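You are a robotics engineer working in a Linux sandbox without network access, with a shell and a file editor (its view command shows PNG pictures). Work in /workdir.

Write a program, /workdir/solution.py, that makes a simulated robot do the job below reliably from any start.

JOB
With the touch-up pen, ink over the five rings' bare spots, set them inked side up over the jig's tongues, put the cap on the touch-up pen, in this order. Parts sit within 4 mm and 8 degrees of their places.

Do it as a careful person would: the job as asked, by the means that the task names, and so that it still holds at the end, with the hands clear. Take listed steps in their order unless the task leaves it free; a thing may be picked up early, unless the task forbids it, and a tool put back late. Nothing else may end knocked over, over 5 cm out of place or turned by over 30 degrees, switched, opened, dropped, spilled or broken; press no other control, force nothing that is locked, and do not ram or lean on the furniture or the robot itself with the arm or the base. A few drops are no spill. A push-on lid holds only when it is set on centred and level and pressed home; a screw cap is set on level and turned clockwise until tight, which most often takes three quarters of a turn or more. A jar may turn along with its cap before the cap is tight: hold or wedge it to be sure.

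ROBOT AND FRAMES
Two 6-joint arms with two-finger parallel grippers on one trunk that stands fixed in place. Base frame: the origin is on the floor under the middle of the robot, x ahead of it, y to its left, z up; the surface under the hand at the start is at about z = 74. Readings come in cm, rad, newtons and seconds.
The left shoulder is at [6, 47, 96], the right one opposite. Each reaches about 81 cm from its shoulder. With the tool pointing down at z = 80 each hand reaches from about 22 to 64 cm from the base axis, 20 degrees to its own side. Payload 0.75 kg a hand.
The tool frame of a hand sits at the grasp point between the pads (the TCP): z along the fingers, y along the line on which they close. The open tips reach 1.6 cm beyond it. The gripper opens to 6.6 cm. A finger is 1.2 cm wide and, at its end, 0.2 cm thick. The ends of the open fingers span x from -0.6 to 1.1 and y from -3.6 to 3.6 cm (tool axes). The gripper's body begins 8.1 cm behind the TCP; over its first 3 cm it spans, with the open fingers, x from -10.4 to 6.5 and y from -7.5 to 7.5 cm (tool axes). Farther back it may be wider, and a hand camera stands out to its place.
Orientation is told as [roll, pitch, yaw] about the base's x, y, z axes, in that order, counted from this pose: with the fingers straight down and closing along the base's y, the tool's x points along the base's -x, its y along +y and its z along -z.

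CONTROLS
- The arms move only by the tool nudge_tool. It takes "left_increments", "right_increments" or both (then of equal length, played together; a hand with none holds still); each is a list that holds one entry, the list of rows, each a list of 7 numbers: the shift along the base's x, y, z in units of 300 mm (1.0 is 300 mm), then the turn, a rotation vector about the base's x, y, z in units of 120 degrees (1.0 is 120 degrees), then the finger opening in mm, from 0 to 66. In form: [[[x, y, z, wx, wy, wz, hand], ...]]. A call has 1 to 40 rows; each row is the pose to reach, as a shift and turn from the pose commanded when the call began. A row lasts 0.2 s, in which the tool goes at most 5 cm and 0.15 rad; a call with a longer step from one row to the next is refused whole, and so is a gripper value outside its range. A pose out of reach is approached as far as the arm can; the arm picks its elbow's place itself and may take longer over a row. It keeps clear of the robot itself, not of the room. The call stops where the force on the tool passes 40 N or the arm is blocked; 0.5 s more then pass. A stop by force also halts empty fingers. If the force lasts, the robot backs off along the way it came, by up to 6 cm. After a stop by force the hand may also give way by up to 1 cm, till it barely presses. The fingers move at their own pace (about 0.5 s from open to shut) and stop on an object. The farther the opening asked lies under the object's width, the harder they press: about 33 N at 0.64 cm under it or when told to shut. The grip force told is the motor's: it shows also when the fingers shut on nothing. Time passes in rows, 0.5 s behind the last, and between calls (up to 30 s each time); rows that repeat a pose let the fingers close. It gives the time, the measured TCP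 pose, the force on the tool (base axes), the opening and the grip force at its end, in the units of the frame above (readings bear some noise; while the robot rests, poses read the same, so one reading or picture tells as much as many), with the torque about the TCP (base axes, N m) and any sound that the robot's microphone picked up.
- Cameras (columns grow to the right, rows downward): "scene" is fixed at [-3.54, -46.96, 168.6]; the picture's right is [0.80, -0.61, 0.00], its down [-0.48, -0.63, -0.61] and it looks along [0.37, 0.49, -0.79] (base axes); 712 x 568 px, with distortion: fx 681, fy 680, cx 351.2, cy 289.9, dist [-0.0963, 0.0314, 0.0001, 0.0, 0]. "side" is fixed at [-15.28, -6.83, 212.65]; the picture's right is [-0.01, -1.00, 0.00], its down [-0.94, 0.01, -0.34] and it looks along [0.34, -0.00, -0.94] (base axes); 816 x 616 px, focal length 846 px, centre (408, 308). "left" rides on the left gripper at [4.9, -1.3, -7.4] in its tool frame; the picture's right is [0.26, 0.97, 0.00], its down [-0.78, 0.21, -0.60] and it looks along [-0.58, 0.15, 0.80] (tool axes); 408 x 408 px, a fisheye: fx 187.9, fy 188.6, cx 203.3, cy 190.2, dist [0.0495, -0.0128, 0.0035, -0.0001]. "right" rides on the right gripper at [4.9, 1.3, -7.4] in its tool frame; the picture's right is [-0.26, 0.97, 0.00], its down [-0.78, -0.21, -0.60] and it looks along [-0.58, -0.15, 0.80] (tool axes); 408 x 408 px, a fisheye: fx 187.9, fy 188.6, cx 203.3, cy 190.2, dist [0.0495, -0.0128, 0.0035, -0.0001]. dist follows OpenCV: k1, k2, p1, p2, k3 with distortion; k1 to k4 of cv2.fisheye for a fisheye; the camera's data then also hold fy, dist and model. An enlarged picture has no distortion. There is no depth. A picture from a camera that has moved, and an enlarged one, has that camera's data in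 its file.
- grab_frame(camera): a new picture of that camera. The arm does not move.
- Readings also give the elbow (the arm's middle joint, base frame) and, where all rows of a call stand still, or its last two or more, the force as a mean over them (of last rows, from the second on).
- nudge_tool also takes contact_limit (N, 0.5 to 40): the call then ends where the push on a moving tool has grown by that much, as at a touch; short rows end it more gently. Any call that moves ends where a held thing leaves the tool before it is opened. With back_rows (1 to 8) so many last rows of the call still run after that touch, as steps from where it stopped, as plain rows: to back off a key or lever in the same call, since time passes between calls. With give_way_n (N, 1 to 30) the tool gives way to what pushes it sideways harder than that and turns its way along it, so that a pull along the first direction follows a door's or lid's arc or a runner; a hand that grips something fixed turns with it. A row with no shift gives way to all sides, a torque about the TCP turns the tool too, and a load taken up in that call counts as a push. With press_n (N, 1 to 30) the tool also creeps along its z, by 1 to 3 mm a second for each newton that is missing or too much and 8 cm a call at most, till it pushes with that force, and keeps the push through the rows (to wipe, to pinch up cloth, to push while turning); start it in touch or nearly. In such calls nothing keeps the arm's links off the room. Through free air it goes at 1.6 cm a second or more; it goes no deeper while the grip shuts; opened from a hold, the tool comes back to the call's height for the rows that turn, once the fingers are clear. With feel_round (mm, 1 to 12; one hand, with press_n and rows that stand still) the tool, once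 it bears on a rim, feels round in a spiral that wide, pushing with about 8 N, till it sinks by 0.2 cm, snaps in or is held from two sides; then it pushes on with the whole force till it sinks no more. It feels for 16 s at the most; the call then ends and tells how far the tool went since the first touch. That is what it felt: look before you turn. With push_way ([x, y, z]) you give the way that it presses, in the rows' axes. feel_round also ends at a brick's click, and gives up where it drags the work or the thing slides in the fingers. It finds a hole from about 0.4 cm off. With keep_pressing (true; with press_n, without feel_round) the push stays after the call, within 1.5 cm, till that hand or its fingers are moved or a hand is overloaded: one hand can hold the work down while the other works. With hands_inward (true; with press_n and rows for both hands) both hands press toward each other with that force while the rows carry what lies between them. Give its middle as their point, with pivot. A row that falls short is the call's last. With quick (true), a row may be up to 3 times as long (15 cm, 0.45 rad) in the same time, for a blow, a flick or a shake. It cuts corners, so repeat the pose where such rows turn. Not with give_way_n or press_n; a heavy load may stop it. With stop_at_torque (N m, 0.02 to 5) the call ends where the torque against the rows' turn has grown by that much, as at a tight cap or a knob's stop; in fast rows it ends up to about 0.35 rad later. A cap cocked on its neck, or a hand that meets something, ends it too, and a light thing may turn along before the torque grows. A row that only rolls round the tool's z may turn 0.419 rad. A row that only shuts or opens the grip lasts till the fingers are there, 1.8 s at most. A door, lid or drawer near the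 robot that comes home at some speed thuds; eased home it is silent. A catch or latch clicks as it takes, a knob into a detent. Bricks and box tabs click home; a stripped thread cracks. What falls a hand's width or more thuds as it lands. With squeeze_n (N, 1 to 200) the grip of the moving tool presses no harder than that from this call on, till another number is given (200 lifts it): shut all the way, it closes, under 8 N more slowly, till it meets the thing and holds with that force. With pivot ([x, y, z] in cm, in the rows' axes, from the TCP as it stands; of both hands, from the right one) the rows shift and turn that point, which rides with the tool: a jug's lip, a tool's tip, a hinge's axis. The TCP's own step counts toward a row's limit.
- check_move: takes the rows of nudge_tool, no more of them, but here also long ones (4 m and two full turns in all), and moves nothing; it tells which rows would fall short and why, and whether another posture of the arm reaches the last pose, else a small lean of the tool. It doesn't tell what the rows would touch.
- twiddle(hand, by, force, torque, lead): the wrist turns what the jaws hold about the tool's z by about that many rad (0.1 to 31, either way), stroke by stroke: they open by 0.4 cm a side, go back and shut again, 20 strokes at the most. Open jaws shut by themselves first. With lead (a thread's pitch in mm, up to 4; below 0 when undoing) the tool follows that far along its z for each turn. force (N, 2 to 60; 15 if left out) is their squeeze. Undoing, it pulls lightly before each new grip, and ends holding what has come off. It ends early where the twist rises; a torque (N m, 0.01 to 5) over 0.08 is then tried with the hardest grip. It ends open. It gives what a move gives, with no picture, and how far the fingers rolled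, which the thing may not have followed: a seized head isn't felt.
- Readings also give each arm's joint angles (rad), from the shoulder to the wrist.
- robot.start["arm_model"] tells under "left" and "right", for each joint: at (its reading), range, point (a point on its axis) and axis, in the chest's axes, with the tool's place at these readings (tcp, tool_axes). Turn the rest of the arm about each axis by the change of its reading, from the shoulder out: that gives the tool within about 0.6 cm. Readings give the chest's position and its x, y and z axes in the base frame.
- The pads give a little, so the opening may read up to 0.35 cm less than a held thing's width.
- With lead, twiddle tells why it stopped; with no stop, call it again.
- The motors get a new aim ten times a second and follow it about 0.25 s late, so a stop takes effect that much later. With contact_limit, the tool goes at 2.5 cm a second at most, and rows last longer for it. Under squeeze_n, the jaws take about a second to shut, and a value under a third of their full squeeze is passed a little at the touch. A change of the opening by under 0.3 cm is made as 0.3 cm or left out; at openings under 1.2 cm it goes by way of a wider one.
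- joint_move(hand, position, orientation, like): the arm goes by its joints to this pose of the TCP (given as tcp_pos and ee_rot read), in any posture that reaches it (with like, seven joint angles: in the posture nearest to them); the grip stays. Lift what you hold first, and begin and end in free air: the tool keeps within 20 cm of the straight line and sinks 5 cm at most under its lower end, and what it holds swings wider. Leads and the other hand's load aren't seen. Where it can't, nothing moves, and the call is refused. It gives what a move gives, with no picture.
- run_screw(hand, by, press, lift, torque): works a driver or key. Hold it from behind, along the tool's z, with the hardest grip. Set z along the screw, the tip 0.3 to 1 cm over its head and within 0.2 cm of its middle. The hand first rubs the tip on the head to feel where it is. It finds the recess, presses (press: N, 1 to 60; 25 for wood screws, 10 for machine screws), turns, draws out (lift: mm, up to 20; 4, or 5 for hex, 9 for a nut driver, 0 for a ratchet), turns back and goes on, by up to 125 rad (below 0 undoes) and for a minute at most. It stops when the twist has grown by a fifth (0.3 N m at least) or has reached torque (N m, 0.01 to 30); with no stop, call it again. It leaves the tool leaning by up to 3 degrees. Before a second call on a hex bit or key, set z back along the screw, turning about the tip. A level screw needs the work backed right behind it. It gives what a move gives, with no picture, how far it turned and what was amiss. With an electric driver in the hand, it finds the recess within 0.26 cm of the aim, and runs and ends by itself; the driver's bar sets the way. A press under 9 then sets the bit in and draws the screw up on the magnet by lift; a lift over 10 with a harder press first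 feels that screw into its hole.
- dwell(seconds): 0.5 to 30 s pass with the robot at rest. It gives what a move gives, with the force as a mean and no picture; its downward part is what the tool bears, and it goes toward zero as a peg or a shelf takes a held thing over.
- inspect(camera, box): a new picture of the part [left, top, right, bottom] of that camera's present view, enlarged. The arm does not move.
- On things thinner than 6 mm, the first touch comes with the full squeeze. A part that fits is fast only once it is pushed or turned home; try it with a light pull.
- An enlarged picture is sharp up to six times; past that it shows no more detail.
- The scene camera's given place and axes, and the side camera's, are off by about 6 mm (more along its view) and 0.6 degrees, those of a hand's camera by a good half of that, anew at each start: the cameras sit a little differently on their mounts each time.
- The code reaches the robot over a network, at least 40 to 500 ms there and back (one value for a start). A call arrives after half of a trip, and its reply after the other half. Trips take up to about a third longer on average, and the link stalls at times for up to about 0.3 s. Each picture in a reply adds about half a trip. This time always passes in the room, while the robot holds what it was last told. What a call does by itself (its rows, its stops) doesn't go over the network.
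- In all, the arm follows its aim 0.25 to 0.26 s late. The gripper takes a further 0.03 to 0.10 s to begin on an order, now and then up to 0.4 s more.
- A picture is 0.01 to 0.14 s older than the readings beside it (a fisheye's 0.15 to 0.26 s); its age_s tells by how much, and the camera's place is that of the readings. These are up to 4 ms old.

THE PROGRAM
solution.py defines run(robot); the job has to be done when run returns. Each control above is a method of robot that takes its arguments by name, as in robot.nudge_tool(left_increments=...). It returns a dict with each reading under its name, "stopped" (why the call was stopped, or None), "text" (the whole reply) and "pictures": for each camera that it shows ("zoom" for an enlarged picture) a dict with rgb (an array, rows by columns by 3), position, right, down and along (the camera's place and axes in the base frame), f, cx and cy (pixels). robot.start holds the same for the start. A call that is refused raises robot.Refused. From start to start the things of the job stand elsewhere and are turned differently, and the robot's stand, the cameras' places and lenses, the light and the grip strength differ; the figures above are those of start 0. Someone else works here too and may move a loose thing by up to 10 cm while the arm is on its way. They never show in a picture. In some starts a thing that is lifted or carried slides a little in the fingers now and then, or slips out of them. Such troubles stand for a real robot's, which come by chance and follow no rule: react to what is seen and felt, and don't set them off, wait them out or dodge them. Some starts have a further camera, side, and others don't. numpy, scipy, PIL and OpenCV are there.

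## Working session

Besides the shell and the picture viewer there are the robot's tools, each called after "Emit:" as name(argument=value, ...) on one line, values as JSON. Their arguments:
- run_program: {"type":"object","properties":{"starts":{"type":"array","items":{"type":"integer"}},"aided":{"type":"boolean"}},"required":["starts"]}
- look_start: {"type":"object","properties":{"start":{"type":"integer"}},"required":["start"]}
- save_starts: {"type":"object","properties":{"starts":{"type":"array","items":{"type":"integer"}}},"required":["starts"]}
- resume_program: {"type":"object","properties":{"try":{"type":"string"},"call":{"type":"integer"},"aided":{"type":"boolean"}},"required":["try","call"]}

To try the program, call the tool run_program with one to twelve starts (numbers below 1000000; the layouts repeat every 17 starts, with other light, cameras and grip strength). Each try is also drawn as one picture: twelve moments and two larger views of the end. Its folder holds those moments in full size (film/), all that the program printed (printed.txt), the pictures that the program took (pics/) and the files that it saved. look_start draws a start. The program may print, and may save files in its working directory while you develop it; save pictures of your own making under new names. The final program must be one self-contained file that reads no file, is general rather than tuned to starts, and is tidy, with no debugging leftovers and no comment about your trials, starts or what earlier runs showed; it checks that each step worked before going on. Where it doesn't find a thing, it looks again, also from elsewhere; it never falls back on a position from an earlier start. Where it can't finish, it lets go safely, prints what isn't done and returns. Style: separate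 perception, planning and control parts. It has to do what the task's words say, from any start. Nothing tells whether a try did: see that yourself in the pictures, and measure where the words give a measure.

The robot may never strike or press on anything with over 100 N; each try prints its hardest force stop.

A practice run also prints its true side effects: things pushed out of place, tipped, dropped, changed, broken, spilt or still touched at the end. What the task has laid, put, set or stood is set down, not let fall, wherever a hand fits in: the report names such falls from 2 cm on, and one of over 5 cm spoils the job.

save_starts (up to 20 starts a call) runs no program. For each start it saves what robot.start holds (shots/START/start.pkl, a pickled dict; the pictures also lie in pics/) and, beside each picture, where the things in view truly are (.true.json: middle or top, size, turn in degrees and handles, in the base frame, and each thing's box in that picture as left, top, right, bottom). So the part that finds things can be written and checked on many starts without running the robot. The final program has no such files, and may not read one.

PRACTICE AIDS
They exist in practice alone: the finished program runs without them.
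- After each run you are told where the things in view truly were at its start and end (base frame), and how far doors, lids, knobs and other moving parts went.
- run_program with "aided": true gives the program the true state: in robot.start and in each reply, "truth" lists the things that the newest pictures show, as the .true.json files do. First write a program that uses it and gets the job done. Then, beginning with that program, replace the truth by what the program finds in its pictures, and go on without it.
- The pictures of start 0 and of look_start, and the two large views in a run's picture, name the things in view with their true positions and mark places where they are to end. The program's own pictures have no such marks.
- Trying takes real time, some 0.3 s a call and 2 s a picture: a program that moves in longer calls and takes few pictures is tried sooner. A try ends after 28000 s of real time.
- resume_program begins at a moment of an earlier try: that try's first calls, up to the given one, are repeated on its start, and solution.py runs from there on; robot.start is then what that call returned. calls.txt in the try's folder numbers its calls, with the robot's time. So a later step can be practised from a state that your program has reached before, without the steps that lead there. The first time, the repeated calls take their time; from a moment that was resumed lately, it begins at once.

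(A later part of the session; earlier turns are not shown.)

```bash
cd /workdir && wc -l src/*.py && cat src/e_job.py
```

```text
   226 src/a_geometry.py
   669 src/b_perception.py
   414 src/c_planning.py
   311 src/d_control.py
   780 src/e_job.py
  2400 total
from d_control import *  # DEV


# ======================================================================================
# The job
# ======================================================================================

class Lookout:
    """Finds the things with the hand cameras and keeps the room up to date."""

    # Heading and tilt in degrees, then the camera's distance back, height and shift along the jig.
    JIG_VIEWS = ((15, 10, 14, 32, 2), (55, 20, 16, 26, 8), (-10, 20, 16, 24, 10), (10, 35, 14, 20, 6),
                 (35, 5, 8, 26, 10), (85, 12, 8, 25, 12), (-30, 10, 10, 28, 14), (45, 35, 12, 17, 0),
                 (20, 15, 10, 18, 12), (60, 25, 14, 20, -4))

    def __init__(self, room, arms):
        self.room, self.arms = room, arms
        self.views = []

    def use(self, arm):
        for other in self.arms:
            if other is not arm:
                other.park()
        return arm

    def jig_view(self, arm, middle, heading, tilt, back, height, shift):
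        tool = arm.planner.overlook(middle + (0, arm.side * shift, 0), -arm.side * np.radians(heading),
                                    np.radians(tilt), back, height)
        if tool is None:
            return None
        arm.travel(tool)
        return arm.look()

    def first_sighting(self, arm):
        """Search for the jig with an arm that is not calibrated yet."""
        middles = [(x, y, TABLE) for x in (50, 40, 60) for y in (10, 22, -2, 34, -14)]
        if self.room.jig is None:
            guesses, looks = [], [(np.array(middle), self.JIG_VIEWS[0]) for middle in middles]
        else:
            guesses, looks = [self.room.jig], [(self.room.jig[:3, 3], spec) for spec in self.JIG_VIEWS]
        for middle, spec in looks:
            view = self.jig_view(arm, middle, *spec)
            fit = Jig.detect(view, guesses) if view else Fit(None)
            if fit.score > 0.82:
                return view, fit
        raise Trouble("the jig was not found")

    def calibrate(self, arm):
        """Calibrate an arm on the jig and its own fingertips; gives the pictures taken for it."""
        for each in self.arms:
            each.anchor()
        model = self.use(arm).model
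        model.reset(self.room.jig)
        view, fit = self.first_sighting(arm)
        model.learn_jig(view.q, fit.pose, fit.covariance)
        known, self.room.jig = self.room.jig, model.jig
        views = [view]
        for spec in self.JIG_VIEWS[1:]:
            view = self.jig_view(arm, model.jig[:3, 3], *spec)
            if view is None:
                continue
            views.append(view)
            if len(model.sightings) < 4:
                fit = Jig.detect(view, [model.jig])
            else:
                fit = Jig.fit(view, model.jig, np.r_[[0.5] * 3, [0.02] * 3], (8, 4, 2.5, 2))
            if fit.score > 0.75 and fit.count > 60:
                model.learn_jig(view.q, fit.pose, fit.covariance)
            if len(model.sightings) >= 5 and not model.tips:
                self.sight_fingers(arm)
        if len(model.sightings) < 6:
            self.room.jig = known
            raise Trouble(f"the {arm.hand} camera saw too little of the jig")
        self.room.jig = model.jig
        return [view.seen_from(model.tool(view.q), model.mount) for view in views]

    @staticmethod
    def sight_fingers(arm):
        view = arm.look(apply(arm.tool, box_corners((-1, -3.8, 0), (1, 3.8, Fingers.REACH))))
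        fit = Fingers.locate(view)
        if fit.score > 0.75:
            arm.model.learn_tips(Fingers.TIPS, apply(inverse(view.tool) @ fit.pose, Fingers.TIPS))

    def sweep(self, near, half=None):
        """Pictures of the table from above, beginning near a pose; with half, of squares twice as wide."""
        places = [flat_pose(x, self.room.jig[1, 3] + y, 0) for x in (31, 45, 59) for y in range(-48, 49, 16)]
        for place in sorted([near, *filter(self.room.open_table, places)], key=lambda p: distance(p, near)):
            point = np.r_[place[:2, 3], TABLE]
            costs = [(*arm.planner.viewpoint(point, 28, 10 * arm.width, arm.load, 0.2), arm) for arm in self.arms]
            cost, tool, arm = min(costs, key=lambda entry: entry[0] + entry[2].parked)
            if tool is not None:
                self.use(arm).travel(tool)
                yield arm.look(half and point + box_corners((-half, -half, 0), (half, half, 0)))

    def close_view(self, arm, place, corners, away, slant):
        self.use(arm).travel(arm.planner.viewpoint(apply(place, corners).mean(0), away, 10 * arm.width, arm.load, slant)[1])
        return arm.look(apply(place, corners))

    def nearest_arm(self, place):
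        return min(self.arms, key=lambda arm: np.linalg.norm(arm.chain.shoulder - place[:3, 3]) + 8 * arm.parked)

    def find_holder(self, views):
        """Take the holder from the first picture that shows it, checked by a close look."""
        for view in views:
            fit = Holder.detect(view)
            if fit.score > 0.75 and self.room.open_table(fit.pose):
                view = self.close_view(self.arms[1], fit.pose, Holder.CORNERS, 26, 0.45)
                fit = Holder.detect(view)
                if fit.score > 0.75:
                    self.room.holder = flat_pose(*fit.pose[:2, 3], yaw_of(fit.pose))
                    return
        raise Trouble("the pen holder was not found")

    def rings_in(self, view):
        return [fit.pose for fit in Ring.detect(view) if self.room.open_table(fit.pose)]

    def examine(self, place):
        """A close look at a ring: a Part with its bare spot, or None if no ring lies there."""
        part = None
        for slant in (0.2, 0.5):
            view = self.close_view(self.nearest_arm(place), place, 1.6 * Ring.CORNERS, 18, slant)
            for seen in self.rings_in(view):
                if distance(seen, place) < 2.5:
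                    spot = Ring.spot(view, seen)
                    part = Part(seen, spot)
                    if spot is not None:
                        return part
        return part

    def find_rings(self, views):
        """Add the rings that the pictures show until there is one for each tongue."""
        rings = self.room.rings
        for group in views:
            places = [place for view in group for place in self.rings_in(view)]
            tried = []
            for place in sorted(places, key=lambda p: p[1, 3]):
                if len(rings) < len(Jig.TONGUES) and all(distance(place, p) > 2.5 for p in tried + [r.pose for r in rings]):
                    tried.append(place)
                    rings += filter(None, [self.examine(place)])
            if len(rings) == len(Jig.TONGUES):
                break
        gaps = [np.zeros(5) if r.spot is None else np.linalg.norm(Ring.SPOTS - r.spot[:2], axis=1) for r in rings]
        for k, tongue in zip(*linear_sum_assignment(np.reshape(gaps, (-1, 5)))):
            rings[k].tongue = tongue
        if len(rings) < len(Jig.TONGUES):
            raise Trouble("not all rings were found")

    def survey(self):
        """Calibrate each arm that is not yet, then find the holder and the rings."""
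        room = self.room
        for arm in self.arms:
            if not arm.calibrated:
                self.views += self.calibrate(arm)
                arm.calibrated = True
        views, self.views = self.views, []
        right_end = room.jig @ pose((-10, -30, 0))
        if room.holder is None:
            self.find_holder(itertools.chain(views[::-1], self.sweep(right_end)))
        self.find_rings(itertools.chain([views], ([view] for view in self.sweep(right_end))))

    def find_holder_again(self, arm):
        last, self.room.holder = self.room.holder, None
        try:
            arm.rise()
            self.find_holder(self.sweep(last))
        except Trouble:
            self.room.holder = last
            raise

    def find_pen(self, arm, near):
        """Search the table for the lying pen; close looks from two sides have to show it."""
        corners = box_corners((-1, -2.5, -2), (1, 2.5, Pen.LENGTH + 2))
        for view in self.sweep(near, 15):
            places = [fit.pose for fit in Pen.detect_lying(view) if self.room.open_table(fit.pose @ pose(8 * UP))]
            for place in places[:2]:
                for away, slant in ((24, 0.4), (20, 0.1)):
                    fits = [fit for fit in Pen.detect_lying(self.close_view(arm, place, corners, away, slant))
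                            if fit.score > 0.45 and distance(fit.pose, place) < 3]
                    note('  lying pen',[(round(f.score,2),f.pose[:2,3]) for f in fits])  # DEV
                    if not fits:
                        break
                    place = fits[0].pose
                else:
                    self.room.pen_foot, self.room.pen_place = None, place
                    return
        raise Trouble("the pen was not found again")

    def sits(self, view, tongue):
        """The pose of the ring that rests level round a tongue, or None."""
        seat = self.room.seat(tongue)
        fit = Ring.track(view, seat, 0.3, 0.05)
        miss = difference(fit.pose, seat)
        note('  sits %.2f %d'%(fit.score,fit.count),np.round(miss*[10,10,10,57,57,57],1))  # DEV
        if fit.score > 0.55 and fit.count > 20 and np.linalg.norm(miss[:3]) < 0.55 and np.linalg.norm(miss[3:5]) < 0.09:
            return seat
        return None

    def check_seat(self, ring):
        """Look whether a ring is on its tongue."""
        seat = self.room.seat(ring.tongue)
        ring.seated = self.sits(self.close_view(self.nearest_arm(seat), seat, 2 * Ring.CORNERS, 18, 0.15), ring.tongue) is not None
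        ring.lost = not ring.seated
        if ring.seated:
            ring.pose = seat

    def find_ring_again(self, ring):
        """Search from a ring's last place outward for a ring that is not accounted for."""
        if distance(ring.pose, self.room.seat(ring.tongue)) < 4:
            self.check_seat(ring)
        others = [other.pose for other in self.room.rings if other is not ring]
        for view in self.sweep(ring.pose) if ring.lost else ():
            for place in sorted(self.rings_in(view), key=lambda p: distance(p, ring.pose)):
                part = all(distance(place, other) > 2 for other in others) and self.examine(place)
                if part and (part.spot is not None or ring.spot is not None):
                    ring.pose, ring.lost, ring.staged, ring.failed_grips = part.pose, False, False, []
                    if part.spot is not None and (ring.spot is None or np.linalg.norm(part.spot - ring.spot) < 0.5):
                        ring.spot, ring.clean_looks = part.spot, 0
                    return
        if ring.lost:
            raise Trouble("a ring was not found again")


class PenWork:
    """Taking the pen, inking, capping and putting it back, all with one arm."""

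    SLIDE = 8.4
    CAP_HOME = Holder.SOCKET - CappedPen.END

    def __init__(self, room, lookout, arm):
        self.room, self.lookout, self.arm = room, lookout, arm
        self.kind, self.grip, self.first_grip, self.heading = Pen, None, PEN_GRIP, None
        self.capped, self.lost_at, self.nearer = False, None, 0.0
        self.presses = self.put_backs = self.searches = 0

    def hold(self, grip):
        self.grip, self.arm.load = grip, None if grip is None else pen_points(grip)

    @property
    def askew(self):
        """Whether the pen has slid or swung so far in the fingers that it should be taken anew."""
        return self.grip is not None and np.linalg.norm((self.grip - self.first_grip)[:3, 3]) > 1.2

    def check_hold(self):
        """Forget a pen that has left the fingers."""
        if self.grip is not None:
            self.arm.grip(0)
            if self.arm.width < 0.6:
                self.lost_at = self.arm.tool @ self.grip
                self.hold(None)
                if distance(self.lost_at, self.room.holder @ pose(Holder.HOLE)) < 2:
                    self.room.pen_foot = Holder.HOLE - self.kind.END

    def look(self, points=(), kinds=()):
        """An enlarged picture of some points and the pen's front; brings the grip up to date.

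        The picture that it gives leaves the pen out. Given kinds, it tells which of them is held.
        """
        arm, kinds = self.arm, kinds or [self.kind]
        front = apply(arm.tool @ self.grip @ pose(self.kind.END), box_corners((-0.7, -0.7, -0.3), (0.7, 0.7, 5.0)))
        view = seen = arm.look(np.r_[front, np.reshape(points, (-1, 3))], 3)
        fit = max((kind.track(view, self.grip) for kind in kinds), key=lambda fit: fit.score)
        if fit.score < 0.62:
            wide = arm.look(apply(arm.tool @ self.grip, box_corners((-3, -1, -3.5), (3, 1, 7))))
            for found in [kind.detect_held(wide, self.grip) for kind in kinds]:
                if found.score > fit.score:
                    fit, seen = found, wide
        note('  pen %.2f lean %.1f'%(fit.score,np.degrees(Pen.lean(fit.pose))),np.round(apply(inverse(fit.pose),(0,0,0)),2),'w',arm.width)  # DEV
        if fit.score < 0.5:
            raise Trouble("the pen is not seen in the fingers")
        self.hold(fit.pose)
        if len(kinds) > 1:
            self.kind = CappedPen if Pen.wears_cap(seen, fit.pose) else Pen
        return view.without(apply(view.tool @ self.grip, self.kind.CORNERS))

    def sight_holder(self):
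        """Correct the holder's place by a picture, which it gives; Trouble if it has been moved."""
        room, arm = self.room, self.arm
        view = arm.look(apply(room.holder, 1.1 * Holder.CORNERS))
        if self.grip is not None:
            view = view.without(apply(arm.tool @ self.grip, Pen.HULL))
        fit = max((Holder.fit(view, levelled(room.holder), slack) for slack in (0.3, 0.7, 1.4)), key=lambda fit: fit.score)
        note('  holder %.2f %d'%(fit.score,fit.count),np.round(10*difference(fit.pose,room.holder),1))  # DEV
        if fit.score < 0.6 or fit.count < 35:
            self.lookout.find_holder_again(arm)
            raise Trouble("the pen holder had moved")
        room.holder = fit.pose
        return view

    def upright(self, point, grip=None):
        """The tool pose that stands the nib's end on a point of the holder's frame."""
        holder = self.room.holder
        return pen_pose(apply(holder, point), self.grip if grip is None else grip, yaw_of(holder) + self.heading)

    def plan_heading(self, grip, feet, liked=None):
        _, self.heading = self.arm.planner.pen_heading(grip, feet, liked)
        if self.heading is None:
            raise Trouble("the pen holder is out of reach")

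    def take(self, leans, feet):
        """Draw the pen out of the holder, with the fingers at one of these slants to it."""
        arm, room, foot = self.lookout.use(self.arm), self.room, self.room.pen_foot
< truncated lines 309-462 >
...ply(self.arm.tool, self.nib))

    def sight_ring(self, ring, slack=0.4):
        """Correct a ring's place by a picture, which it gives; Trouble if the ring is not there."""
        view = self.look(apply(ring.pose, 1.1 * Ring.CORNERS))
        fit = Ring.track(view, levelled(ring.pose), slack)
        if fit.score < 0.8:
            fit = Ring.track(view, levelled(ring.pose), slack, 0.1)
        if fit.score < 0.7 or fit.count < 30:
            ring.lost = True
            raise Trouble("a ring is not where it was")
        ring.pose = fit.pose
        return view

    def nib_over(self, ring):
        """The nib's height over a ring's top."""
        return apply(inverse(ring.pose) @ self.arm.tool, self.nib)[2] - Ring.THICK - Pen.BALL

    def bare_rest(self, ring):
        """Lift the nib off a ring and give the points of its spot that are still bare, and their area."""
        arm = self.arm
        if self.nib_over(ring) < 0.5:
            arm.line(raised(arm.tool, 0.8))
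        for ahead in (0.5, 1.0, 1.6):
            outward = unit(-arm.tool[:3, 0] * (1, 1, 0))
            arm.line(self.nib_to(apply(ring.pose, ring.spot) + 1.5 * UP + ahead * outward))
            view = self.sight_ring(ring)
            if view.shows(apply(ring.pose, ring.spot + box_corners((-0.25, -0.25, 0), (0.25, 0.25, 0)))).all():
                self.trace(view, ring, Ring.still_bare(view, ring.pose, ring.spot)[1])  # DEV
                return Ring.still_bare(view, ring.pose, ring.spot)
        raise Trouble("the pen hides the bare spot")

    def draw(self, ring, patch):
        """One light stroke over a bare patch, given in the ring's frame."""
        arm = self.arm
        start, end = stroke_over(patch, ring.pose[:3, :3].T @ arm.tool[:3, 2])
        arm.line(self.nib_to(apply(ring.pose, start) + 0.7 * UP))
        self.sight_ring(ring)
        arm.settle(self.nib_to(apply(ring.pose, start) + 0.4 * UP), 0.1, self.nib, 0.2, np.inf, 6)
        for firm in (1.5, 1.5, 2.5):
            arm.lower(self.nib, apply(ring.pose, start) + (Pen.BALL - 0.3) * UP, firm, 0.08)
            self.sight_ring(ring)
            note('   touch',np.round(10*(apply(arm.tool,self.nib)-Pen.BALL*UP-apply(ring.pose,start)),1),'F',arm.force[2],'nearer %.2f'%self.nearer)  # DEV
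            if self.nib_over(ring) < 0.16:
                break
        self.nearer = np.clip(self.nearer - 0.8 * self.nib_over(ring), -0.4, 0.4)
        heavy = arm.force[2] + 3.5
        for _ in range(5):
            miss = (apply(ring.pose, end) - apply(arm.tool, self.nib)) * (1, 1, 0)
            if np.linalg.norm(miss) < 0.06 or arm.force[2] > heavy:
                break
            arm.inch(self.nib, unit(miss) * min(np.linalg.norm(miss), 0.13))

    def ink(self, ring):
        """Stroke over a ring's spot until a picture shows no bare metal there."""
        arm = self.lookout.use(self.arm)
        _, tool = arm.planner.nib_on(ring.pose, self.grip)
        if tool is None:
            ring.staged = False
            raise Trouble("the pen does not reach a ring")
        arm.travel(raised(tool, 2.5))
        self.sight_ring(ring, 0.6)
        for strokes in range(10):
            patch, area = self.bare_rest(ring)
            clean = area < 0.002 + 0.0007 * strokes + 0.002 * ring.clean_looks
            ring.clean_looks = ring.clean_looks + 1 if clean else 0
            if clean or self.askew:
                arm.line(raised(arm.tool, 2.0))
                return
            self.draw(ring, patch)
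        raise Trouble("a spot stays bare")


class RingWork:
    """Picking rings up and setting them down, with either arm."""

    def __init__(self, room, lookout):
        self.room, self.lookout = room, lookout
        self.arm = self.ring = self.grip = self.first_grip = self.place = self.taken_at = None
        self.tries = 0

    def hold(self, grip):
        self.grip, self.arm.load = grip, None if grip is None else ring_points(grip)

    def check_hold(self):
        """Forget a ring that has left the fingers."""
        if self.grip is not None:
            self.arm.grip(0)
            if self.arm.width < 2.0:
                self.forget(TABLE)
                self.ring.lost = True

    def forget(self, height):
        below = self.arm.tool @ self.grip
        self.ring.pose = flat_pose(*below[:2, 3], yaw_of(below), height)
        self.hold(None)

    def sight_lying(self, slack, least=0.75):
        ring = self.ring
        fit = Ring.track(self.arm.look(apply(ring.pose, 1.3 * Ring.CORNERS)), levelled(ring.pose), slack)
        note('  lying %.2f %d'%(fit.score,fit.count),np.round(10*difference(fit.pose,ring.pose),1))  # DEV
        if fit.score < least or fit.count < 25:
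            ring.lost = True
            raise Trouble("a ring is not where it was")
        ring.pose = fit.pose

    def sight_held(self, points=()):
        """Bring the grip up to date; gives the picture, with the ring left out."""
        arm = self.arm
        view = arm.look(np.r_[apply(arm.tool @ self.grip, 1.1 * Ring.CORNERS), np.reshape(points, (-1, 3))])
        fit = Ring.track_held(view, self.grip)
        note('  held %.2f %d'%(fit.score,fit.count),np.round(difference(fit.pose,view.tool @ self.grip)*[10,10,10,57,57,57],1),arm.width)  # DEV
        if fit.score < 0.6 or fit.count < 20:
            raise Trouble("the ring is not seen in the fingers")
        self.hold(inverse(view.tool) @ fit.pose)
        return view.without(apply(fit.pose, 1.08 * Ring.CORNERS))

    def pick(self, arm, ring, number, place):
        """Take a ring by two opposite sides, in order to bring it to a place or else to its tongue."""
        self.arm, self.ring, self.place, self.tries = self.lookout.use(arm), ring, place, 0
        _, grip, arm.opening = Planner.GRIPS[number]
        ring.failed_grips.append(number)
        arm.travel(raised(levelled(ring.pose) @ inverse(grip), 3.0))
        self.sight_lying(0.5)
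        arm.line(raised(ring.pose @ inverse(grip), 1.1))
        self.sight_lying(0.3, 0.55)
        arm.pinch(ring.pose @ inverse(grip), np.ptp(apply(grip, Ring.CORNERS)[:, 1]))
        self.hold(grip)
        self.taken_at, self.first_grip = arm.tool, grip
        arm.line(raised(arm.tool, 2.0), 0.9)
        self.sight_held()

    def deliver(self):
        self.tries += 1
        if self.tries > 3 or np.linalg.norm(difference(self.grip, self.first_grip)[3:]) > 0.3:
            self.give_back()
        elif self.place is None:
            self.seat()
        else:
            self.set_down()

    def give_back(self):
        """Lay the held ring down where it was taken, by touch alone."""
        self.arm.travel(raised(self.taken_at, 4.0))
        self.arm.lower(Fingers.TIPS, apply(self.taken_at, Fingers.TIPS), 2.0, 0.2)
        self.ring.lost = True
        self.let_go(TABLE)

    def set_down(self):
        """Lay the held ring on the table."""
        arm, ring, place = self.arm, self.ring, self.place
        arm.travel(raised(place @ inverse(self.grip), 2.5))
        self.sight_held()
        arm.line(raised(place @ inverse(self.grip), 0.6))
        if not arm.lower(self.grip[:3, 3], place[:3, 3] - 0.8 * UP, 2.0, 0.15):
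            self.tries = np.inf
            raise Trouble("the table was not felt under a ring")
        self.let_go(TABLE)
        self.sight_lying(0.5)
        ring.staged, ring.failed_grips = True, []

    def let_go(self, height):
        arm = self.arm
        arm.ease()
        self.forget(height)
        arm.grip(10 * arm.width + 12)
        arm.line(raised(arm.tool, 3.5), 0.9)

    def sight_seat(self):
        """The ring's seat and how the ring is held, from one picture."""
        room, tongue = self.room, self.ring.tongue
        view = self.sight_held(apply(room.jig, Jig.TONGUES[tongue] + box_corners((-4, -9, 0), (4, 9, 3))))
        fit = Jig.fit(view, room.jig, np.r_[[0.25] * 3, [0.004] * 3], (8, 4, 2.5, 2))
        seat = fit.pose @ inverse(room.jig) @ room.seat(tongue)
        note('  seat %.2f %d'%(fit.score,fit.count),np.round(10*difference(seat,room.seat(tongue)),1))  # DEV
        return seat if fit.score > 0.55 else room.seat(tongue)

    def seat(self):
        """Lower the held ring over its tongue till it rests on the posts."""
        arm, ring = self.arm, self.ring
        seat = self.room.seat(ring.tongue)
        _, tool = arm.planner.ring_at(seat, self.grip, 10 * arm.width, ("jig",), SEAT_LEANS)
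        arm.travel(tool if tool is None else raised(tool, 3.6))
        leaning = inverse(seat) @ tool @ self.grip
        over = Jig.TOP[2] - Jig.REST + 2 * np.linalg.norm(leaning[:2, 2])
        seat = self.sight_seat()
        arm.settle(raised(seat @ leaning @ inverse(self.grip), over + 1.6), 0.25, self.grip[:3, 3], 0.7, 0.03, 4)
        arm.lower(self.grip[:3, 3], seat[:3, 3] + (over + 0.5) * UP, 8.0, 0.3, True)
        seat = self.sight_seat()
        arm.settle(raised(seat @ leaning @ inverse(self.grip), over + 0.3), 0.08, self.grip[:3, 3], 0.25, 0.02)
        arm.lower(self.grip[:3, 3], seat[:3, 3] - 0.6 * UP, 3.0, 0.15)
        self.sight_held()
        miss = difference(arm.tool @ self.grip, seat)
        note('  down',np.round(miss*[10,10,10,57,57,57],1),arm.force)  # DEV
        short, tilt = miss[2] - 2 * np.linalg.norm(leaning[:2, 2]), np.linalg.norm(miss[3:5])
        if (short > (0.4 if self.tries == 1 else Jig.SHOULDER[2] - Jig.REST + 0.1)
                or np.linalg.norm(miss[:2]) > 0.45 or tilt > 0.3):
            raise Trouble("a ring did not go down over its tongue")
        ring.lost = True
        self.let_go(seat[2, 3])
        if self.lookout.sits(arm.look(apply(seat, 1.5 * Ring.CORNERS)), ring.tongue) is None:
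            raise Trouble("a ring does not rest on its seat")
        ring.seated, ring.lost = True, False


class Job:
    """Does whichever step the state of things asks for, and tries again after trouble."""

    MOST_STEPS, MOST_TROUBLES, MOST_IN_A_ROW = 160, 30, 8

    def __init__(self, robot):
        self.room = Room()
        self.arms = [Arm(robot, hand, self.room) for hand in HANDS]
        self.lookout = Lookout(self.room, self.arms)
        self.pen = PenWork(self.room, self.lookout, self.arms[1])
        self.hands = RingWork(self.room, self.lookout)

    def fetch(self, ring, pen_planner=None):
        """Pick a ring up for its next stage: its tongue, or a better place on the table."""
        plan = plan_carry(self.room, [arm.planner for arm in self.arms], ring, pen_planner)
        if plan is None:
            ring.lost = True
            raise Trouble("a ring is out of reach")
        planner, number, place = plan
        note('  plan',ring.tongue,planner is self.arms[0].planner and 'left' or 'right',number,None if place is None else place[:2,3])  # DEV
        self.hands.pick(next(arm for arm in self.arms if arm.planner is planner), ring, number, place)

    def stage(self, ring):
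        """See to it that a ring lies where the pen reaches it."""
        pen = self.pen
        if pen.arm.planner.nib_on(ring.pose, PEN_GRIP if pen.grip is None else pen.grip)[0] <= DETOUR:
            ring.staged = True
        elif pen.grip is not None:
            pen.put_back()
        else:
            self.fetch(ring, pen.arm.planner)

    def next_step(self):
        """The next step and what it works on; empty when the job is done."""
        room, pen = self.room, self.pen
        if len(room.rings) < len(Jig.TONGUES):
            return self.lookout.survey,
        if self.hands.grip is not None:
            return self.hands.deliver,
        if pen.lost_at is not None:
            return pen.find_again,
        if room.pen_place is not None:
            return pen.take_up,
        if pen.askew and pen.kind is Pen:
            return pen.put_back,
        rings = sorted(room.rings, key=lambda ring: ring.troubles)
        for ring in rings:
            if ring.lost or ring.spot is None:
                ring.lost = True
                return self.lookout.find_ring_again, ring
        bare = sorted((ring for ring in rings if not ring.inked), key=lambda ring: ring.clean_looks)
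        for ring in bare:
            if not ring.staged:
                return self.stage, ring
        if bare:
            return (pen.take_to_ink,) if pen.grip is None else (pen.ink, bare[0])
        for ring in rings:
            if not ring.seated:
                return (self.fetch, ring) if pen.grip is None else (pen.put_back,)
        if not pen.capped:
            return (pen.take_to_cap,) if pen.grip is None else (pen.cap,)
        return () if pen.grip is None else (pen.put_back,)

    def recover(self):
        """Find out what the hands still hold and bring them into free air."""
        self.hands.check_hold()
        self.pen.check_hold()
        for arm in self.arms:
            if not arm.parked:
                arm.rise()
                arm.anchor()

    def work(self):
        troubles = in_a_row = 0
        for _ in range(self.MOST_STEPS):
            step = ()
            try:
                if in_a_row:
                    self.recover()
                step = self.next_step()
                if not step or troubles > self.MOST_TROUBLES or in_a_row > self.MOST_IN_A_ROW:
                    return
                self.log(step)  # DEV
                step[0](*step[1:])
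                in_a_row = 0
            except Trouble as trouble:
                print(f"Trying again: {trouble}.")
                note('TROUBLE',trouble,[f.name for f in __import__('traceback').extract_tb(trouble.__traceback__)][1:])  # DEV
                troubles, in_a_row = troubles + 1, in_a_row + 1
                for ring in step[1:]:
                    ring.troubles += 1

    def finish(self):
        """Empty the hands, park the arms and tell what is left undone."""
        pen, rings = self.pen, self.room.rings
        for release in (pen.put_back, pen.put_back, pen.give_up, pen.give_up):
            try:
                self.recover()
                if self.hands.grip is not None:
                    self.hands.give_back()
                if pen.grip is not None:
                    release()
                for arm in self.arms:
                    arm.park()
                break
            except Trouble as trouble:
                print(f"While clearing up: {trouble}.")
        count = len(Jig.TONGUES)
        checks = {f"{count - sum(ring.inked for ring in rings)} rings not inked": sum(ring.inked for ring in rings) == count,
                  f"{count - sum(ring.seated for ring in rings)} rings not on the jig": sum(ring.seated for ring in rings) == count,
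                  "the pen not capped": pen.capped, "the pen not in its holder": self.room.pen_foot is not None and pen.lost_at is None}
        undone = [text for text, done in checks.items() if not done]
        print("Not done: " + ", ".join(undone) + "." if undone else "Done.")


def run(robot):
    job = Job(robot)
    try:
        job.work()
    finally:
        job.finish()
```

```bash
cd /workdir && sed -n 305,470p src/e_job.py
```

```text
        self.plan_heading(grip, feet)
        arm.opening = 44.0
        arm.travel(self.upright(foot, grip) @ pose((0, 0, -8)))
        self.sight_holder()
        arm.line(self.upright(foot, grip) @ pose((0, 0, -0.5)))
        self.sight_holder()
        arm.settle(self.upright(foot, grip), 0.1, height=0.25, twist=0.05)
        arm.grip(0, 5)
        if not 0.7 < arm.width < 1.6:
            self.lost_at = room.holder
            self.let_go()
            raise Trouble("the fingers did not get the pen")
        room.pen_foot, self.first_grip, self.nearer, self.put_backs = None, grip, 0.0, 0
        self.hold(grip)
        arm.line(raised(arm.tool, 8.0), 0.9)
        self.look(kinds=[Pen, CappedPen] if foot[0] < 0 else ())

    def take_to_ink(self):
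        self.take((30,), [Holder.HOLE])

    def take_to_cap(self):
        self.take((12, 20, 30), [Holder.HOLE, self.CAP_HOME])

    def let_go(self):
        self.arm.grip(44)
        self.hold(None)
        self.arm.line(self.arm.tool @ pose((0, 0, -8)))

    @property
    def end(self):
        return apply(self.grip, self.kind.END)

    def aim_at(self, mouth):
        """Bring the pen's lower end just over a point of the holder's frame."""
        arm = self.lookout.use(self.arm)
        mouth = mouth - self.kind.END
        arm.travel(self.upright(mouth + 2.0 * UP))
        for height in (0.8, 0.4):
            self.look()
            self.sight_holder()
            arm.line(self.upright(mouth + height * UP))
        arm.settle(self.upright(mouth + 0.3 * UP), 0.08, self.end, 0.2, 0.03)

    def put_back(self):
        """Stand the pen in its hole. A capped one keeps its heading, so that the cap's clip finds its
        slot; if that does not help, it goes into the cap's socket."""
        room = self.room
        self.put_backs += 1
        well, rim = (Holder.SOCKET, Holder.LOW) if self.capped and self.put_backs > 2 else (Holder.HOLE, Holder.HIGH)
        foot = well - self.kind.END
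        if self.heading is None:
            self.plan_heading(self.grip, [foot + UP])
        tips = apply(inverse(room.holder) @ self.upright(foot), finger_points(4.4))[:, 2].min()
        short = max(rim + 0.5 - tips, 0) * UP
        note('  put_back foot',foot,short)  # DEV
        if self.kind is Pen:
            self.plan_heading(self.grip, [foot + short], self.heading)
        self.aim_at(np.r_[well[:2], rim])
        slack = min(1.2, (rim - well[2]) / 3)
        if not self.arm.insert(self.upright(foot + short), apply(self.grip, self.kind.WIDEST), slack):
            raise Trouble("the pen did not go into its hole")
        room.pen_foot, self.lost_at = foot, room.holder
        self.let_go()
        if not Holder.holds(self.sight_holder(), room.holder, foot):
            raise Trouble("the pen does not stand in its holder")
        self.lost_at = None

    def cap(self):
        """Push the pen into the cap, which stands open end up in its socket, till it snaps home."""
        arm = self.arm
        if self.kind is Pen:
            self.plan_heading(self.grip, [Holder.HOLE, self.CAP_HOME], self.heading)
        self.aim_at(Holder.SOCKET + (Holder.CAP_LENGTH if self.kind is Pen else Holder.LOW - Holder.SOCKET[2]) * UP)
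        arm.heard = ""
        if not arm.insert(self.upright(self.CAP_HOME), self.end, 0.6):
            raise Trouble("the pen did not go into its cap")
        tool = arm.tool
        arm.press(24)
        self.presses += 1
        if "snap" in arm.heard:
            self.kind, self.capped = CappedPen, True
        arm.line(raised(tool, 7.0), 0.9)
        self.look(kinds=[Pen, CappedPen])
        self.capped = self.kind is CappedPen and (self.capped or self.presses > 1)
        if not self.capped:
            raise Trouble("the cap did not snap home")

    def find_again(self):
        """Find a pen that has left the fingers: standing in the holder, or lying on the table."""
        room = self.room
        self.arm.opening, room.pen_place = 44.0, None
        self.searches += 1
        if self.searches % 2 and distance(self.lost_at, room.holder) < 8:
            self.lookout.close_view(self.arm, room.holder, Holder.CORNERS, 30, 0.5)
            view = self.sight_holder()
            feet = [foot for foot in (Holder.HOLE - self.kind.END, self.CAP_HOME) if Holder.holds(view, room.holder, foot)]
            room.pen_foot = feet[0] if feet else None
            if feet:
                self.lost_at = None
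                return
        if not self.capped:
            self.lookout.find_pen(self.arm, self.lost_at)
        self.lost_at = None

    def take_up(self):
        """Take the pen off the table, to put it back or first to lay it where it is better reached."""
        arm, room = self.lookout.use(self.arm), self.room
        self.lost_at, plan = room.pen_place, plan_rescue(room, arm.planner)
        if plan is None:
            raise Trouble("the pen lies out of reach")
        grip, place = plan
        note('  rescue',np.degrees(Pen.lean(grip)),apply(inverse(grip),(0,0,0)),None if place is None else place[:3,2:].T)  # DEV
        arm.opening = 30.0
        arm.travel(raised(room.pen_place @ inverse(grip), 3.0))
        arm.line(raised(room.pen_place @ inverse(grip), 1.6))
        arm.pinch(room.pen_place @ inverse(grip), 2 * Pen.RADIUS - 0.1)
        room.pen_place = self.lost_at = self.heading = None
        self.first_grip, self.put_backs = PEN_GRIP, 0
        self.hold(grip)
        arm.line(raised(arm.tool, 2.5), 0.9)
        if place is not None:
            self.lay_down(place)

    def lay_down(self, place):
        arm = self.arm
        tool = place @ inverse(self.grip)
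        arm.travel(raised(tool, 2.5))
        arm.line(raised(tool, 0.8))
        arm.lower(Fingers.TIPS, apply(tool, Fingers.TIPS) - 0.6 * UP, 2.0, 0.15)
        arm.ease()
        self.lost_at = place
        arm.grip(22)
        self.hold(None)
        arm.line(raised(arm.tool, 3.5), 0.9)

    def give_up(self):
        """Lay the held pen on the table, as flat as its grip allows."""
        for slope in np.radians([0, 15, 30, 45, 60]):
            for place in pen_places(self.room, self.arm.tool, slope):
                if self.arm.planner.pen_at(place, self.grip, True) < DETOUR:
                    return self.lay_down(place)

    @property
    def nib(self):
        """The nib's middle in the tool frame; the touches tell how much nearer it is than it looks."""
        nib = apply(self.grip, Pen.NIB)
        return nib + self.nearer * unit(self.arm.model.mount[:3, 3] - nib)

    def nib_to(self, point):
        """The present tool pose, shifted so that the nib's end is at a point."""
        return shifted(self.arm.tool, point + Pen.BALL * UP - apply(self.arm.tool, self.nib))

    def sight_ring(self, ring, slack=0.4):
        """Correct a ring's place by a picture, which it gives; Trouble if the ring is not there."""
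        view = self.look(apply(ring.pose, 1.1 * Ring.CORNERS))
        fit = Ring.track(view, levelled(ring.pose), slack)
        if fit.score < 0.8:
            fit = Ring.track(view, levelled(ring.pose), slack, 0.1)
        if fit.score < 0.7 or fit.count < 30:
            ring.lost = True
            raise Trouble("a ring is not where it was")
        ring.pose = fit.pose
        return view

    def nib_over(self, ring):
        """The nib's height over a ring's top."""
```

```bash
cd /workdir && cat src/d_control.py
```

```text
from c_planning import *  # DEV


# ======================================================================================
# Control
# ======================================================================================

def note(*a): open('notes.txt','a').write(' '.join(str(x) for x in a)+'\n')  # DEV
MOVES=[]  # DEV
class Trouble(Exception):
    """A step did not work."""


class Arm:
    """One arm: friction-compensated moves, the gripper and the hand camera."""

    OPEN = 66.0
    COUNT = 0.0015
    PECKS = np.array([rot_z(2.4 * k) @ (0.075 * np.sqrt(k), 0, 0) for k in range(12)])

    def __init__(self, robot, hand, room):
        start = robot.start
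        self.robot, self.hand = robot, hand
        self.chain = Chain(start["arm_model"][hand], np.array(start["chest position"], float))
        self.heard = ""
        self.note(start)
        self.lens = start["pictures"][hand]
        self.model = Calibration(self.chain, inverse(self.read_pose) @ given_camera(self.lens))
        self.commanded, self.aim = self.read_pose, self.q
        self.heading = np.zeros(6)
        self.lag_error = np.zeros(6)
        self.opening = self.OPEN
        self.planner = Planner(room, self.model)
        self.side = 1 if hand == "left" else -1
        self.load = None
        self.parked = self.calibrated = False
        self.adrift = True

    def note(self, reply):
        def get(name):
            return np.array(reply[f"{self.hand}_{name}"], float)

        self.reply = reply  # DEV
        self.readings = get("joint angles")
        self.q, self.pictured = self.chain.angles(self.readings), None
        self.width = float(get("gripper_width"))
        self.force = get("wrist_force")
        self.heard += str(reply.get("heard", ""))
        axes = Rotation.from_euler("xyz", get("ee_rot")).as_matrix() @ tool_axes(0, 0)
        self.read_pose = pose(get("tcp_pos"), axes)

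    def note_creep(self, picture):
        """Follow the joints' creep from picture to picture; these tell a pose but no angles."""
        now = self.chain.solve(given_camera(picture) @ inverse(self.model.given_mount))
        if now is not None and self.pictured is not None:
            self.q = self.q + wrap(now - self.pictured)
        self.pictured = now

    @property
    def tool(self):
        return self.model.tool(self.q)

    def lag(self, q, heading):
        """Reading minus command of each joint after a move in the given directions."""
        wrist = self.chain.links(q)[1]
        stretch = np.linalg.norm((wrist - self.chain.shoulder)[:2]) / 60
        rising = np.array([-2.5, 7 * stretch - 1, -2, -3, -4.5, -3.5])
        falling = np.array([2.5, 15 + 35 * stretch, 13, 3, 5.5, 3.5])
        return (rising + falling + heading * (rising - falling)) / 2000 + self.lag_error

    def send(self, aims):
        """Play joint aims as rows; raises Trouble if the arm is stopped on the way."""
        poses, last, self.parked = [], self.aim, False
        for aim in aims:
            step = difference(self.chain.forward(aim), self.chain.forward(last))
            count = int(max(np.linalg.norm(step[:3]) / 4.4, np.linalg.norm(step[3:]) / 0.13)) + 1
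            poses += [self.chain.forward(q) for q in np.linspace(last, aim, count + 1)[1:]]
            last = aim
        while poses:
            steps = [difference(p, self.commanded) for p in poses[:40]]
            steps = list(itertools.takewhile(lambda s: np.linalg.norm(s[3:]) < 1.4, steps))
            rows = [[*(s[:3] / 30).tolist(), *(s[3:] / np.radians(120)).tolist(), self.opening]
                    for s in steps]
            try:
                reply = self.robot.nudge_tool(**{f"{self.hand}_increments": [rows]})
            except self.robot.Refused as refusal:
                self.aim = self.chain.solve(self.commanded)
                raise Trouble(f"a move of the {self.hand} arm was refused: {refusal}") from None
            self.note(reply)
            if np.linalg.norm(self.force)>22: note('  FORCE',self.hand,self.force,reply['time_s'],np.round(self.q,2),self.tool[:3,3],len(rows))  # DEV
            if reply["stopped"]:
                self.commanded, self.aim, self.heading, self.adrift = self.read_pose, self.q, np.zeros(6), True
                raise Trouble(f"the {self.hand} arm was stopped: {reply['stopped']}")
            if "out of reach" in reply["text"]:
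                note('  SHORT',[l for l in reply['text'].split('\n') if 'out of reach' in l],len(rows),self.q,np.round(last,2))  # DEV
                self.aim, self.heading, self.adrift = self.q - self.lag(self.q, 0), np.zeros(6), True
                self.commanded = self.chain.forward(self.aim)
                raise Trouble(f"the {self.hand} arm fell short of a pose")
            self.commanded, poses = poses[len(rows) - 1], poses[len(rows):]
        self.aim = last

    def anchor(self):
        """Tell the robot the commanded pose outright; at the start and after a stop it is only guessed."""
        if self.adrift:
            angles = Rotation.from_matrix(self.commanded[:3, :3] @ tool_axes(0, 0).T).as_euler("xyz")
            with contextlib.suppress(self.robot.Refused):
                self.note(self.robot.joint_move(hand=self.hand, position=self.commanded[:3, 3].tolist(),
                                                orientation=angles.tolist(), like=self.readings.tolist()))
                self.adrift, self.heading, self.lag_error = False, np.zeros(6), np.zeros(6)
                note('  anchored',self.q-self.aim)  # DEV

    def follow(self, path, hold=0):
        """Move so that the joints read the path's angles, one entry a row."""
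        aims, start = [], self.q
        anchor, heading = self.q, self.heading
        lag = np.where(heading == 0, self.lag(self.q, 0), self.q - self.aim)
        for q in path:
            moving = np.abs(q - anchor) > 0.8 * self.COUNT
            turned = moving & (np.sign(q - anchor) != heading)
            heading = np.where(moving, np.sign(q - anchor), heading)
            expected, trust = self.lag(q, heading), 0.005 * ~turned * (np.abs(q - start) < 0.06)
            lag = np.where(moving, np.clip(lag, expected - trust, expected + trust), lag)
            anchor = np.where(moving, q, anchor)
            aim = q - lag
            aim[2] = max(aim[2], self.chain.bend + 0.08)
            aims.append(aim)
        was=dict(hand=self.hand,q0=self.q,aim0=self.aim,h0=self.heading,err=self.lag_error.copy(),path=np.array(path),aims=np.array(aims),who=[f.name for f in __import__('traceback').extract_stack()][-5:-1])  # DEV
        self.send(aims + aims[-1:] * hold)
        MOVES.append(dict(was,q1=self.q,h1=heading,miss=self.tool[:3,3]-self.model.tool(path[-1])[:3,3],force=self.force,t=self.reply['time_s']))  # DEV
        self.heading = heading
        moved = (self.q - start) * heading > 1.5 * self.COUNT
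        stuck = (path[-1] - self.q) * heading > self.COUNT
        error = np.clip(self.q - self.aim - self.lag(self.q, heading), -0.015, 0.015)
        self.lag_error += 0.5 * error * (moved | stuck)

    def angles_for(self, tool):
        q = self.model.solve(tool)
        if q is None:
            raise Trouble(f"a pose is out of the {self.hand} arm's reach")
        return q

    def glide(self, waypoints, pace=3.0, hold=0):
        """Move by joints through the waypoints, easing in and out; pace is in cm a row."""
        points = np.array([self.q] + list(waypoints))
        lengths = np.abs(np.diff(points, axis=0) * LEVERS).max(1) + 1e-6
        marks = np.r_[0, np.cumsum(lengths)]
        count = int(np.ceil(marks[-1] / pace))
        speed = np.minimum(np.minimum(np.arange(count + 2), np.arange(count + 2)[::-1]) + 1, 3)
        gone = np.cumsum(speed) / speed.sum() * marks[-1]
        self.follow(np.stack([np.interp(gone, marks, column) for column in points.T], 1), hold)

    def line(self, tool, pace=1.5):
        """Move the tool in a straight line."""
        now = self.tool
        step = difference(tool, now)
        count = int(np.linalg.norm(step[:3])) + 1
        self.glide([self.angles_for(nudged(now, step * k / count)) for k in range(1, count + 1)], pace)

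    def travel(self, tool):
        """Go to a pose by a way that keeps clear of everything known."""
        way = None if tool is None else self.planner.route(self.q, self.angles_for(tool), 10 * self.width, self.load)
        if way is None:
            raise Trouble(f"the {self.hand} arm has no clear way")
        self.glide(way, hold=1)

    def rise(self):
        """Go up till the fingers and their load are clear, and inward if the reach asks for it."""
        height = self.planner.headroom(self.tool, self.load)
        q = self.planner.lifted(self.tool, self.tool[2, 3] + height)
        if height > 0.2 and q is not None:
            self.line(self.model.tool(q), 0.9)

    def park(self):
        if not self.parked:
            ahead = 29 if self.load is None else self.planner.room.jig[0, 3] + Room.FRONT_EDGE + 10
            self.travel(pose((ahead, 52 * self.side, 104), tool_axes(0.2 * self.side, 0)))
            self.parked = True

    def inch(self, point, shift, twist=0.0, upright=False):
        """Move a point of the tool frame by a few mm, and turn the tool a little about the vertical.

        The elbow rests, unless the tool is to sink without tilting, and the shoulder rises only if
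        the shift does: their dead bands are wide. A joint that turns round crosses most of its
        dead band at once.
        """
        here = self.tool @ pose(point)
        slopes = np.stack([difference(self.model.tool(self.q + 1e-4 * e) @ pose(point), here) for e in np.eye(6)], 1) / 1e-4
        sinking = np.linalg.solve(slopes, np.eye(6)[2] * shift[2]) if upright else np.zeros(6)
        for ease, axes in (([0.5, 1, 0, 1, 1, 0], 3), ([0.5, 0, 0, 1, 1, 0], 2)):
            step = sinking + ease * (np.linalg.pinv(slopes[:axes] * ease) @ (shift - slopes[:3] @ sinking)[:axes])
            if step[1] >= 0 or shift[2] > 0:
                break
        if twist:
            step[5] = (twist - slopes[5] @ step) / slopes[5, 5]
        step /= max(1, np.abs(step).max() / 0.04)
        heading = np.where(np.abs(step) > 0.3 * self.COUNT, np.sign(step), self.heading)
        band = self.lag(self.q, -1) - self.lag(self.q, 1)
        self.send([self.aim + step + 0.35 * band * (heading - self.heading)])
        self.heading = heading

    def settle(self, tool, tolerance=0.06, point=(0, 0, 0), height=0.15, twist=0.02, tries=14):
        """Correct until a point of the tool frame is where the given tool pose puts it."""
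        for _ in range(tries):
            miss = apply(tool, point) - apply(self.tool, point)
            askew = difference(tool, self.tool)[3:]
            miss[2] *= abs(miss[2]) > height
            if np.linalg.norm(miss) > 0.6 or np.linalg.norm(askew) > 0.04:
                goal = self.angles_for(tool)
                self.follow([np.where(np.abs(goal - self.q) > 2 * self.COUNT, goal, self.q)])
            elif np.linalg.norm(miss) > tolerance or abs(askew[2]) > twist:
                self.inch(point, 0.7 * miss, 0.7 * askew[2] * (abs(askew[2]) > twist / 2))
            else:
                return True
        return False

    def lower(self, point, goal, firm, step=0.12, upright=False):
        """Lower a point of the tool frame toward a goal, steering it; True if firm newtons hold it up first.

        The force is counted from what the joints' friction reads while the tool sinks freely.
        """
        t0=self.tool  # DEV
        free = [self.force[2] if self.heading[1] > 0 else self.force[2] + 5]
        for _ in range(60):
            before = apply(self.tool, point)
            miss = goal - before
            if miss[2] > -0.03:
                return False
            depth = np.clip(-miss[2], 0.06, step)
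            self.inch(point, np.r_[0.6 * miss[:2] * (np.linalg.norm(miss[:2]) > 0.04), -depth], upright=upright)
            push = self.force[2] - max(np.median(free[-7:]), 1.0)
            note('      low',np.round(10*(apply(self.tool,point)-goal),1),self.force[2],np.round(np.degrees(difference(self.tool,t0)[3:]),1))  # DEV
            if before[2] - apply(self.tool, point)[2] > 0.6 * depth and push < 2 * firm:
                free.append(self.force[2])
            elif push > firm:
                break
        return True

    def ease(self):
        """Take the push off what the tool bears on, without lifting it."""
        self.inch(Fingers.TIPS, 0.05 * UP)

    def pinch(self, tool, width):
        """Set the fingertips on the table as the given pose has them, and shut them on something so wide."""
        tips, opening = apply(tool, Fingers.TIPS), self.opening
        self.settle(raised(tool, 0.7), 0.12, Fingers.TIPS, 0.3, 0.04)
        self.lower(Fingers.TIPS, tips - 0.4 * UP, 2.0)
        note('  pinch',np.round(10*(apply(self.tool,Fingers.TIPS)-tips),1),self.force)  # DEV
        if apply(self.tool, Fingers.TIPS)[2] > tips[2] + 0.35:
            raise Trouble("the fingers did not get down to the table")
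        self.ease()
        note('  eased',np.round(10*(apply(self.tool,Fingers.TIPS)-tips),1),self.force)  # DEV
        self.grip(0, 5)
        if abs(self.width - width) > 0.55:
            self.grip(opening)
            raise Trouble("the fingers did not get hold")

    def insert(self, tool, point, slack):
        """Sink a point of the tool frame to within slack of where the given tool pose puts it.

        Where an edge holds it up, it lifts and tries again a little aside. False if none of that helps.
        """
        for aside in self.PECKS:
            aim = shifted(tool, aside)
            left = apply(self.tool, point)[2] - apply(tool, point)[2]
            if aside.any():
                self.line(raised(aim, left + 0.5))
            self.lower(point, apply(aim, point) - min(slack, 0.3) * UP, 3.0, 0.14, True)
            note('  peck',np.round(10*(apply(self.tool,point)-apply(tool,point)),1),self.force)  # DEV
            if apply(self.tool, point)[2] < apply(tool, point)[2] + slack:
                return True
        return False

    def press(self, force):
        """Push straight down until something snaps in or the force is read; then ease off.

        It steers against the joints' give.
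        """
        goal, rest = self.tool, self.aim
        for _ in range(30):
            snapped = "snap" in self.heard
            step = 0.8 * difference(goal, self.tool)
            step[2] = -0.12
            self.send([self.aim + self.angles_for(nudged(self.tool, step)) - self.q] * 3)
            note('   press',np.round(10*difference(self.tool,goal)*[1,1,1,5.7,5.7,5.7],1),self.force,self.heard)  # DEV
            if snapped or self.force[2] > force:
                break
        self.send(np.linspace(self.aim, rest, 6)[1:])

    def grip(self, opening, rows=3):
        self.opening = float(np.clip(opening, 0, self.OPEN))
        self.send([self.aim] * rows)

    def view_of(self, picture):
        return View(picture, self.q, self.tool, self.model.mount, self.width)

    def look(self, points=None, margin=6):
        """A new picture: the whole view, or one enlarged round the given points."""
        if points is None:
            reply = self.robot.grab_frame(camera=self.hand)
            picture = reply["pictures"][self.hand]
        else:
            pixels = self.view_of(self.lens).project(points)
            size = self.lens["rgb"].shape[0]
            half = np.clip(np.ptp(pixels, axis=0).max() / 2 + margin, 30, size / 2 - 1)
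            middle = np.clip((pixels.min(0) + pixels.max(0)) / 2, half, size - half)
            box = [int(round(v)) for v in (*(middle - half), *(middle + half))]
            reply = self.robot.inspect(camera=self.hand, box=box)
            picture = reply["pictures"]["zoom"]
        self.note_creep(picture)
        self.last_truth = reply.get("truth")  # DEV
        return self.view_of(picture)
```

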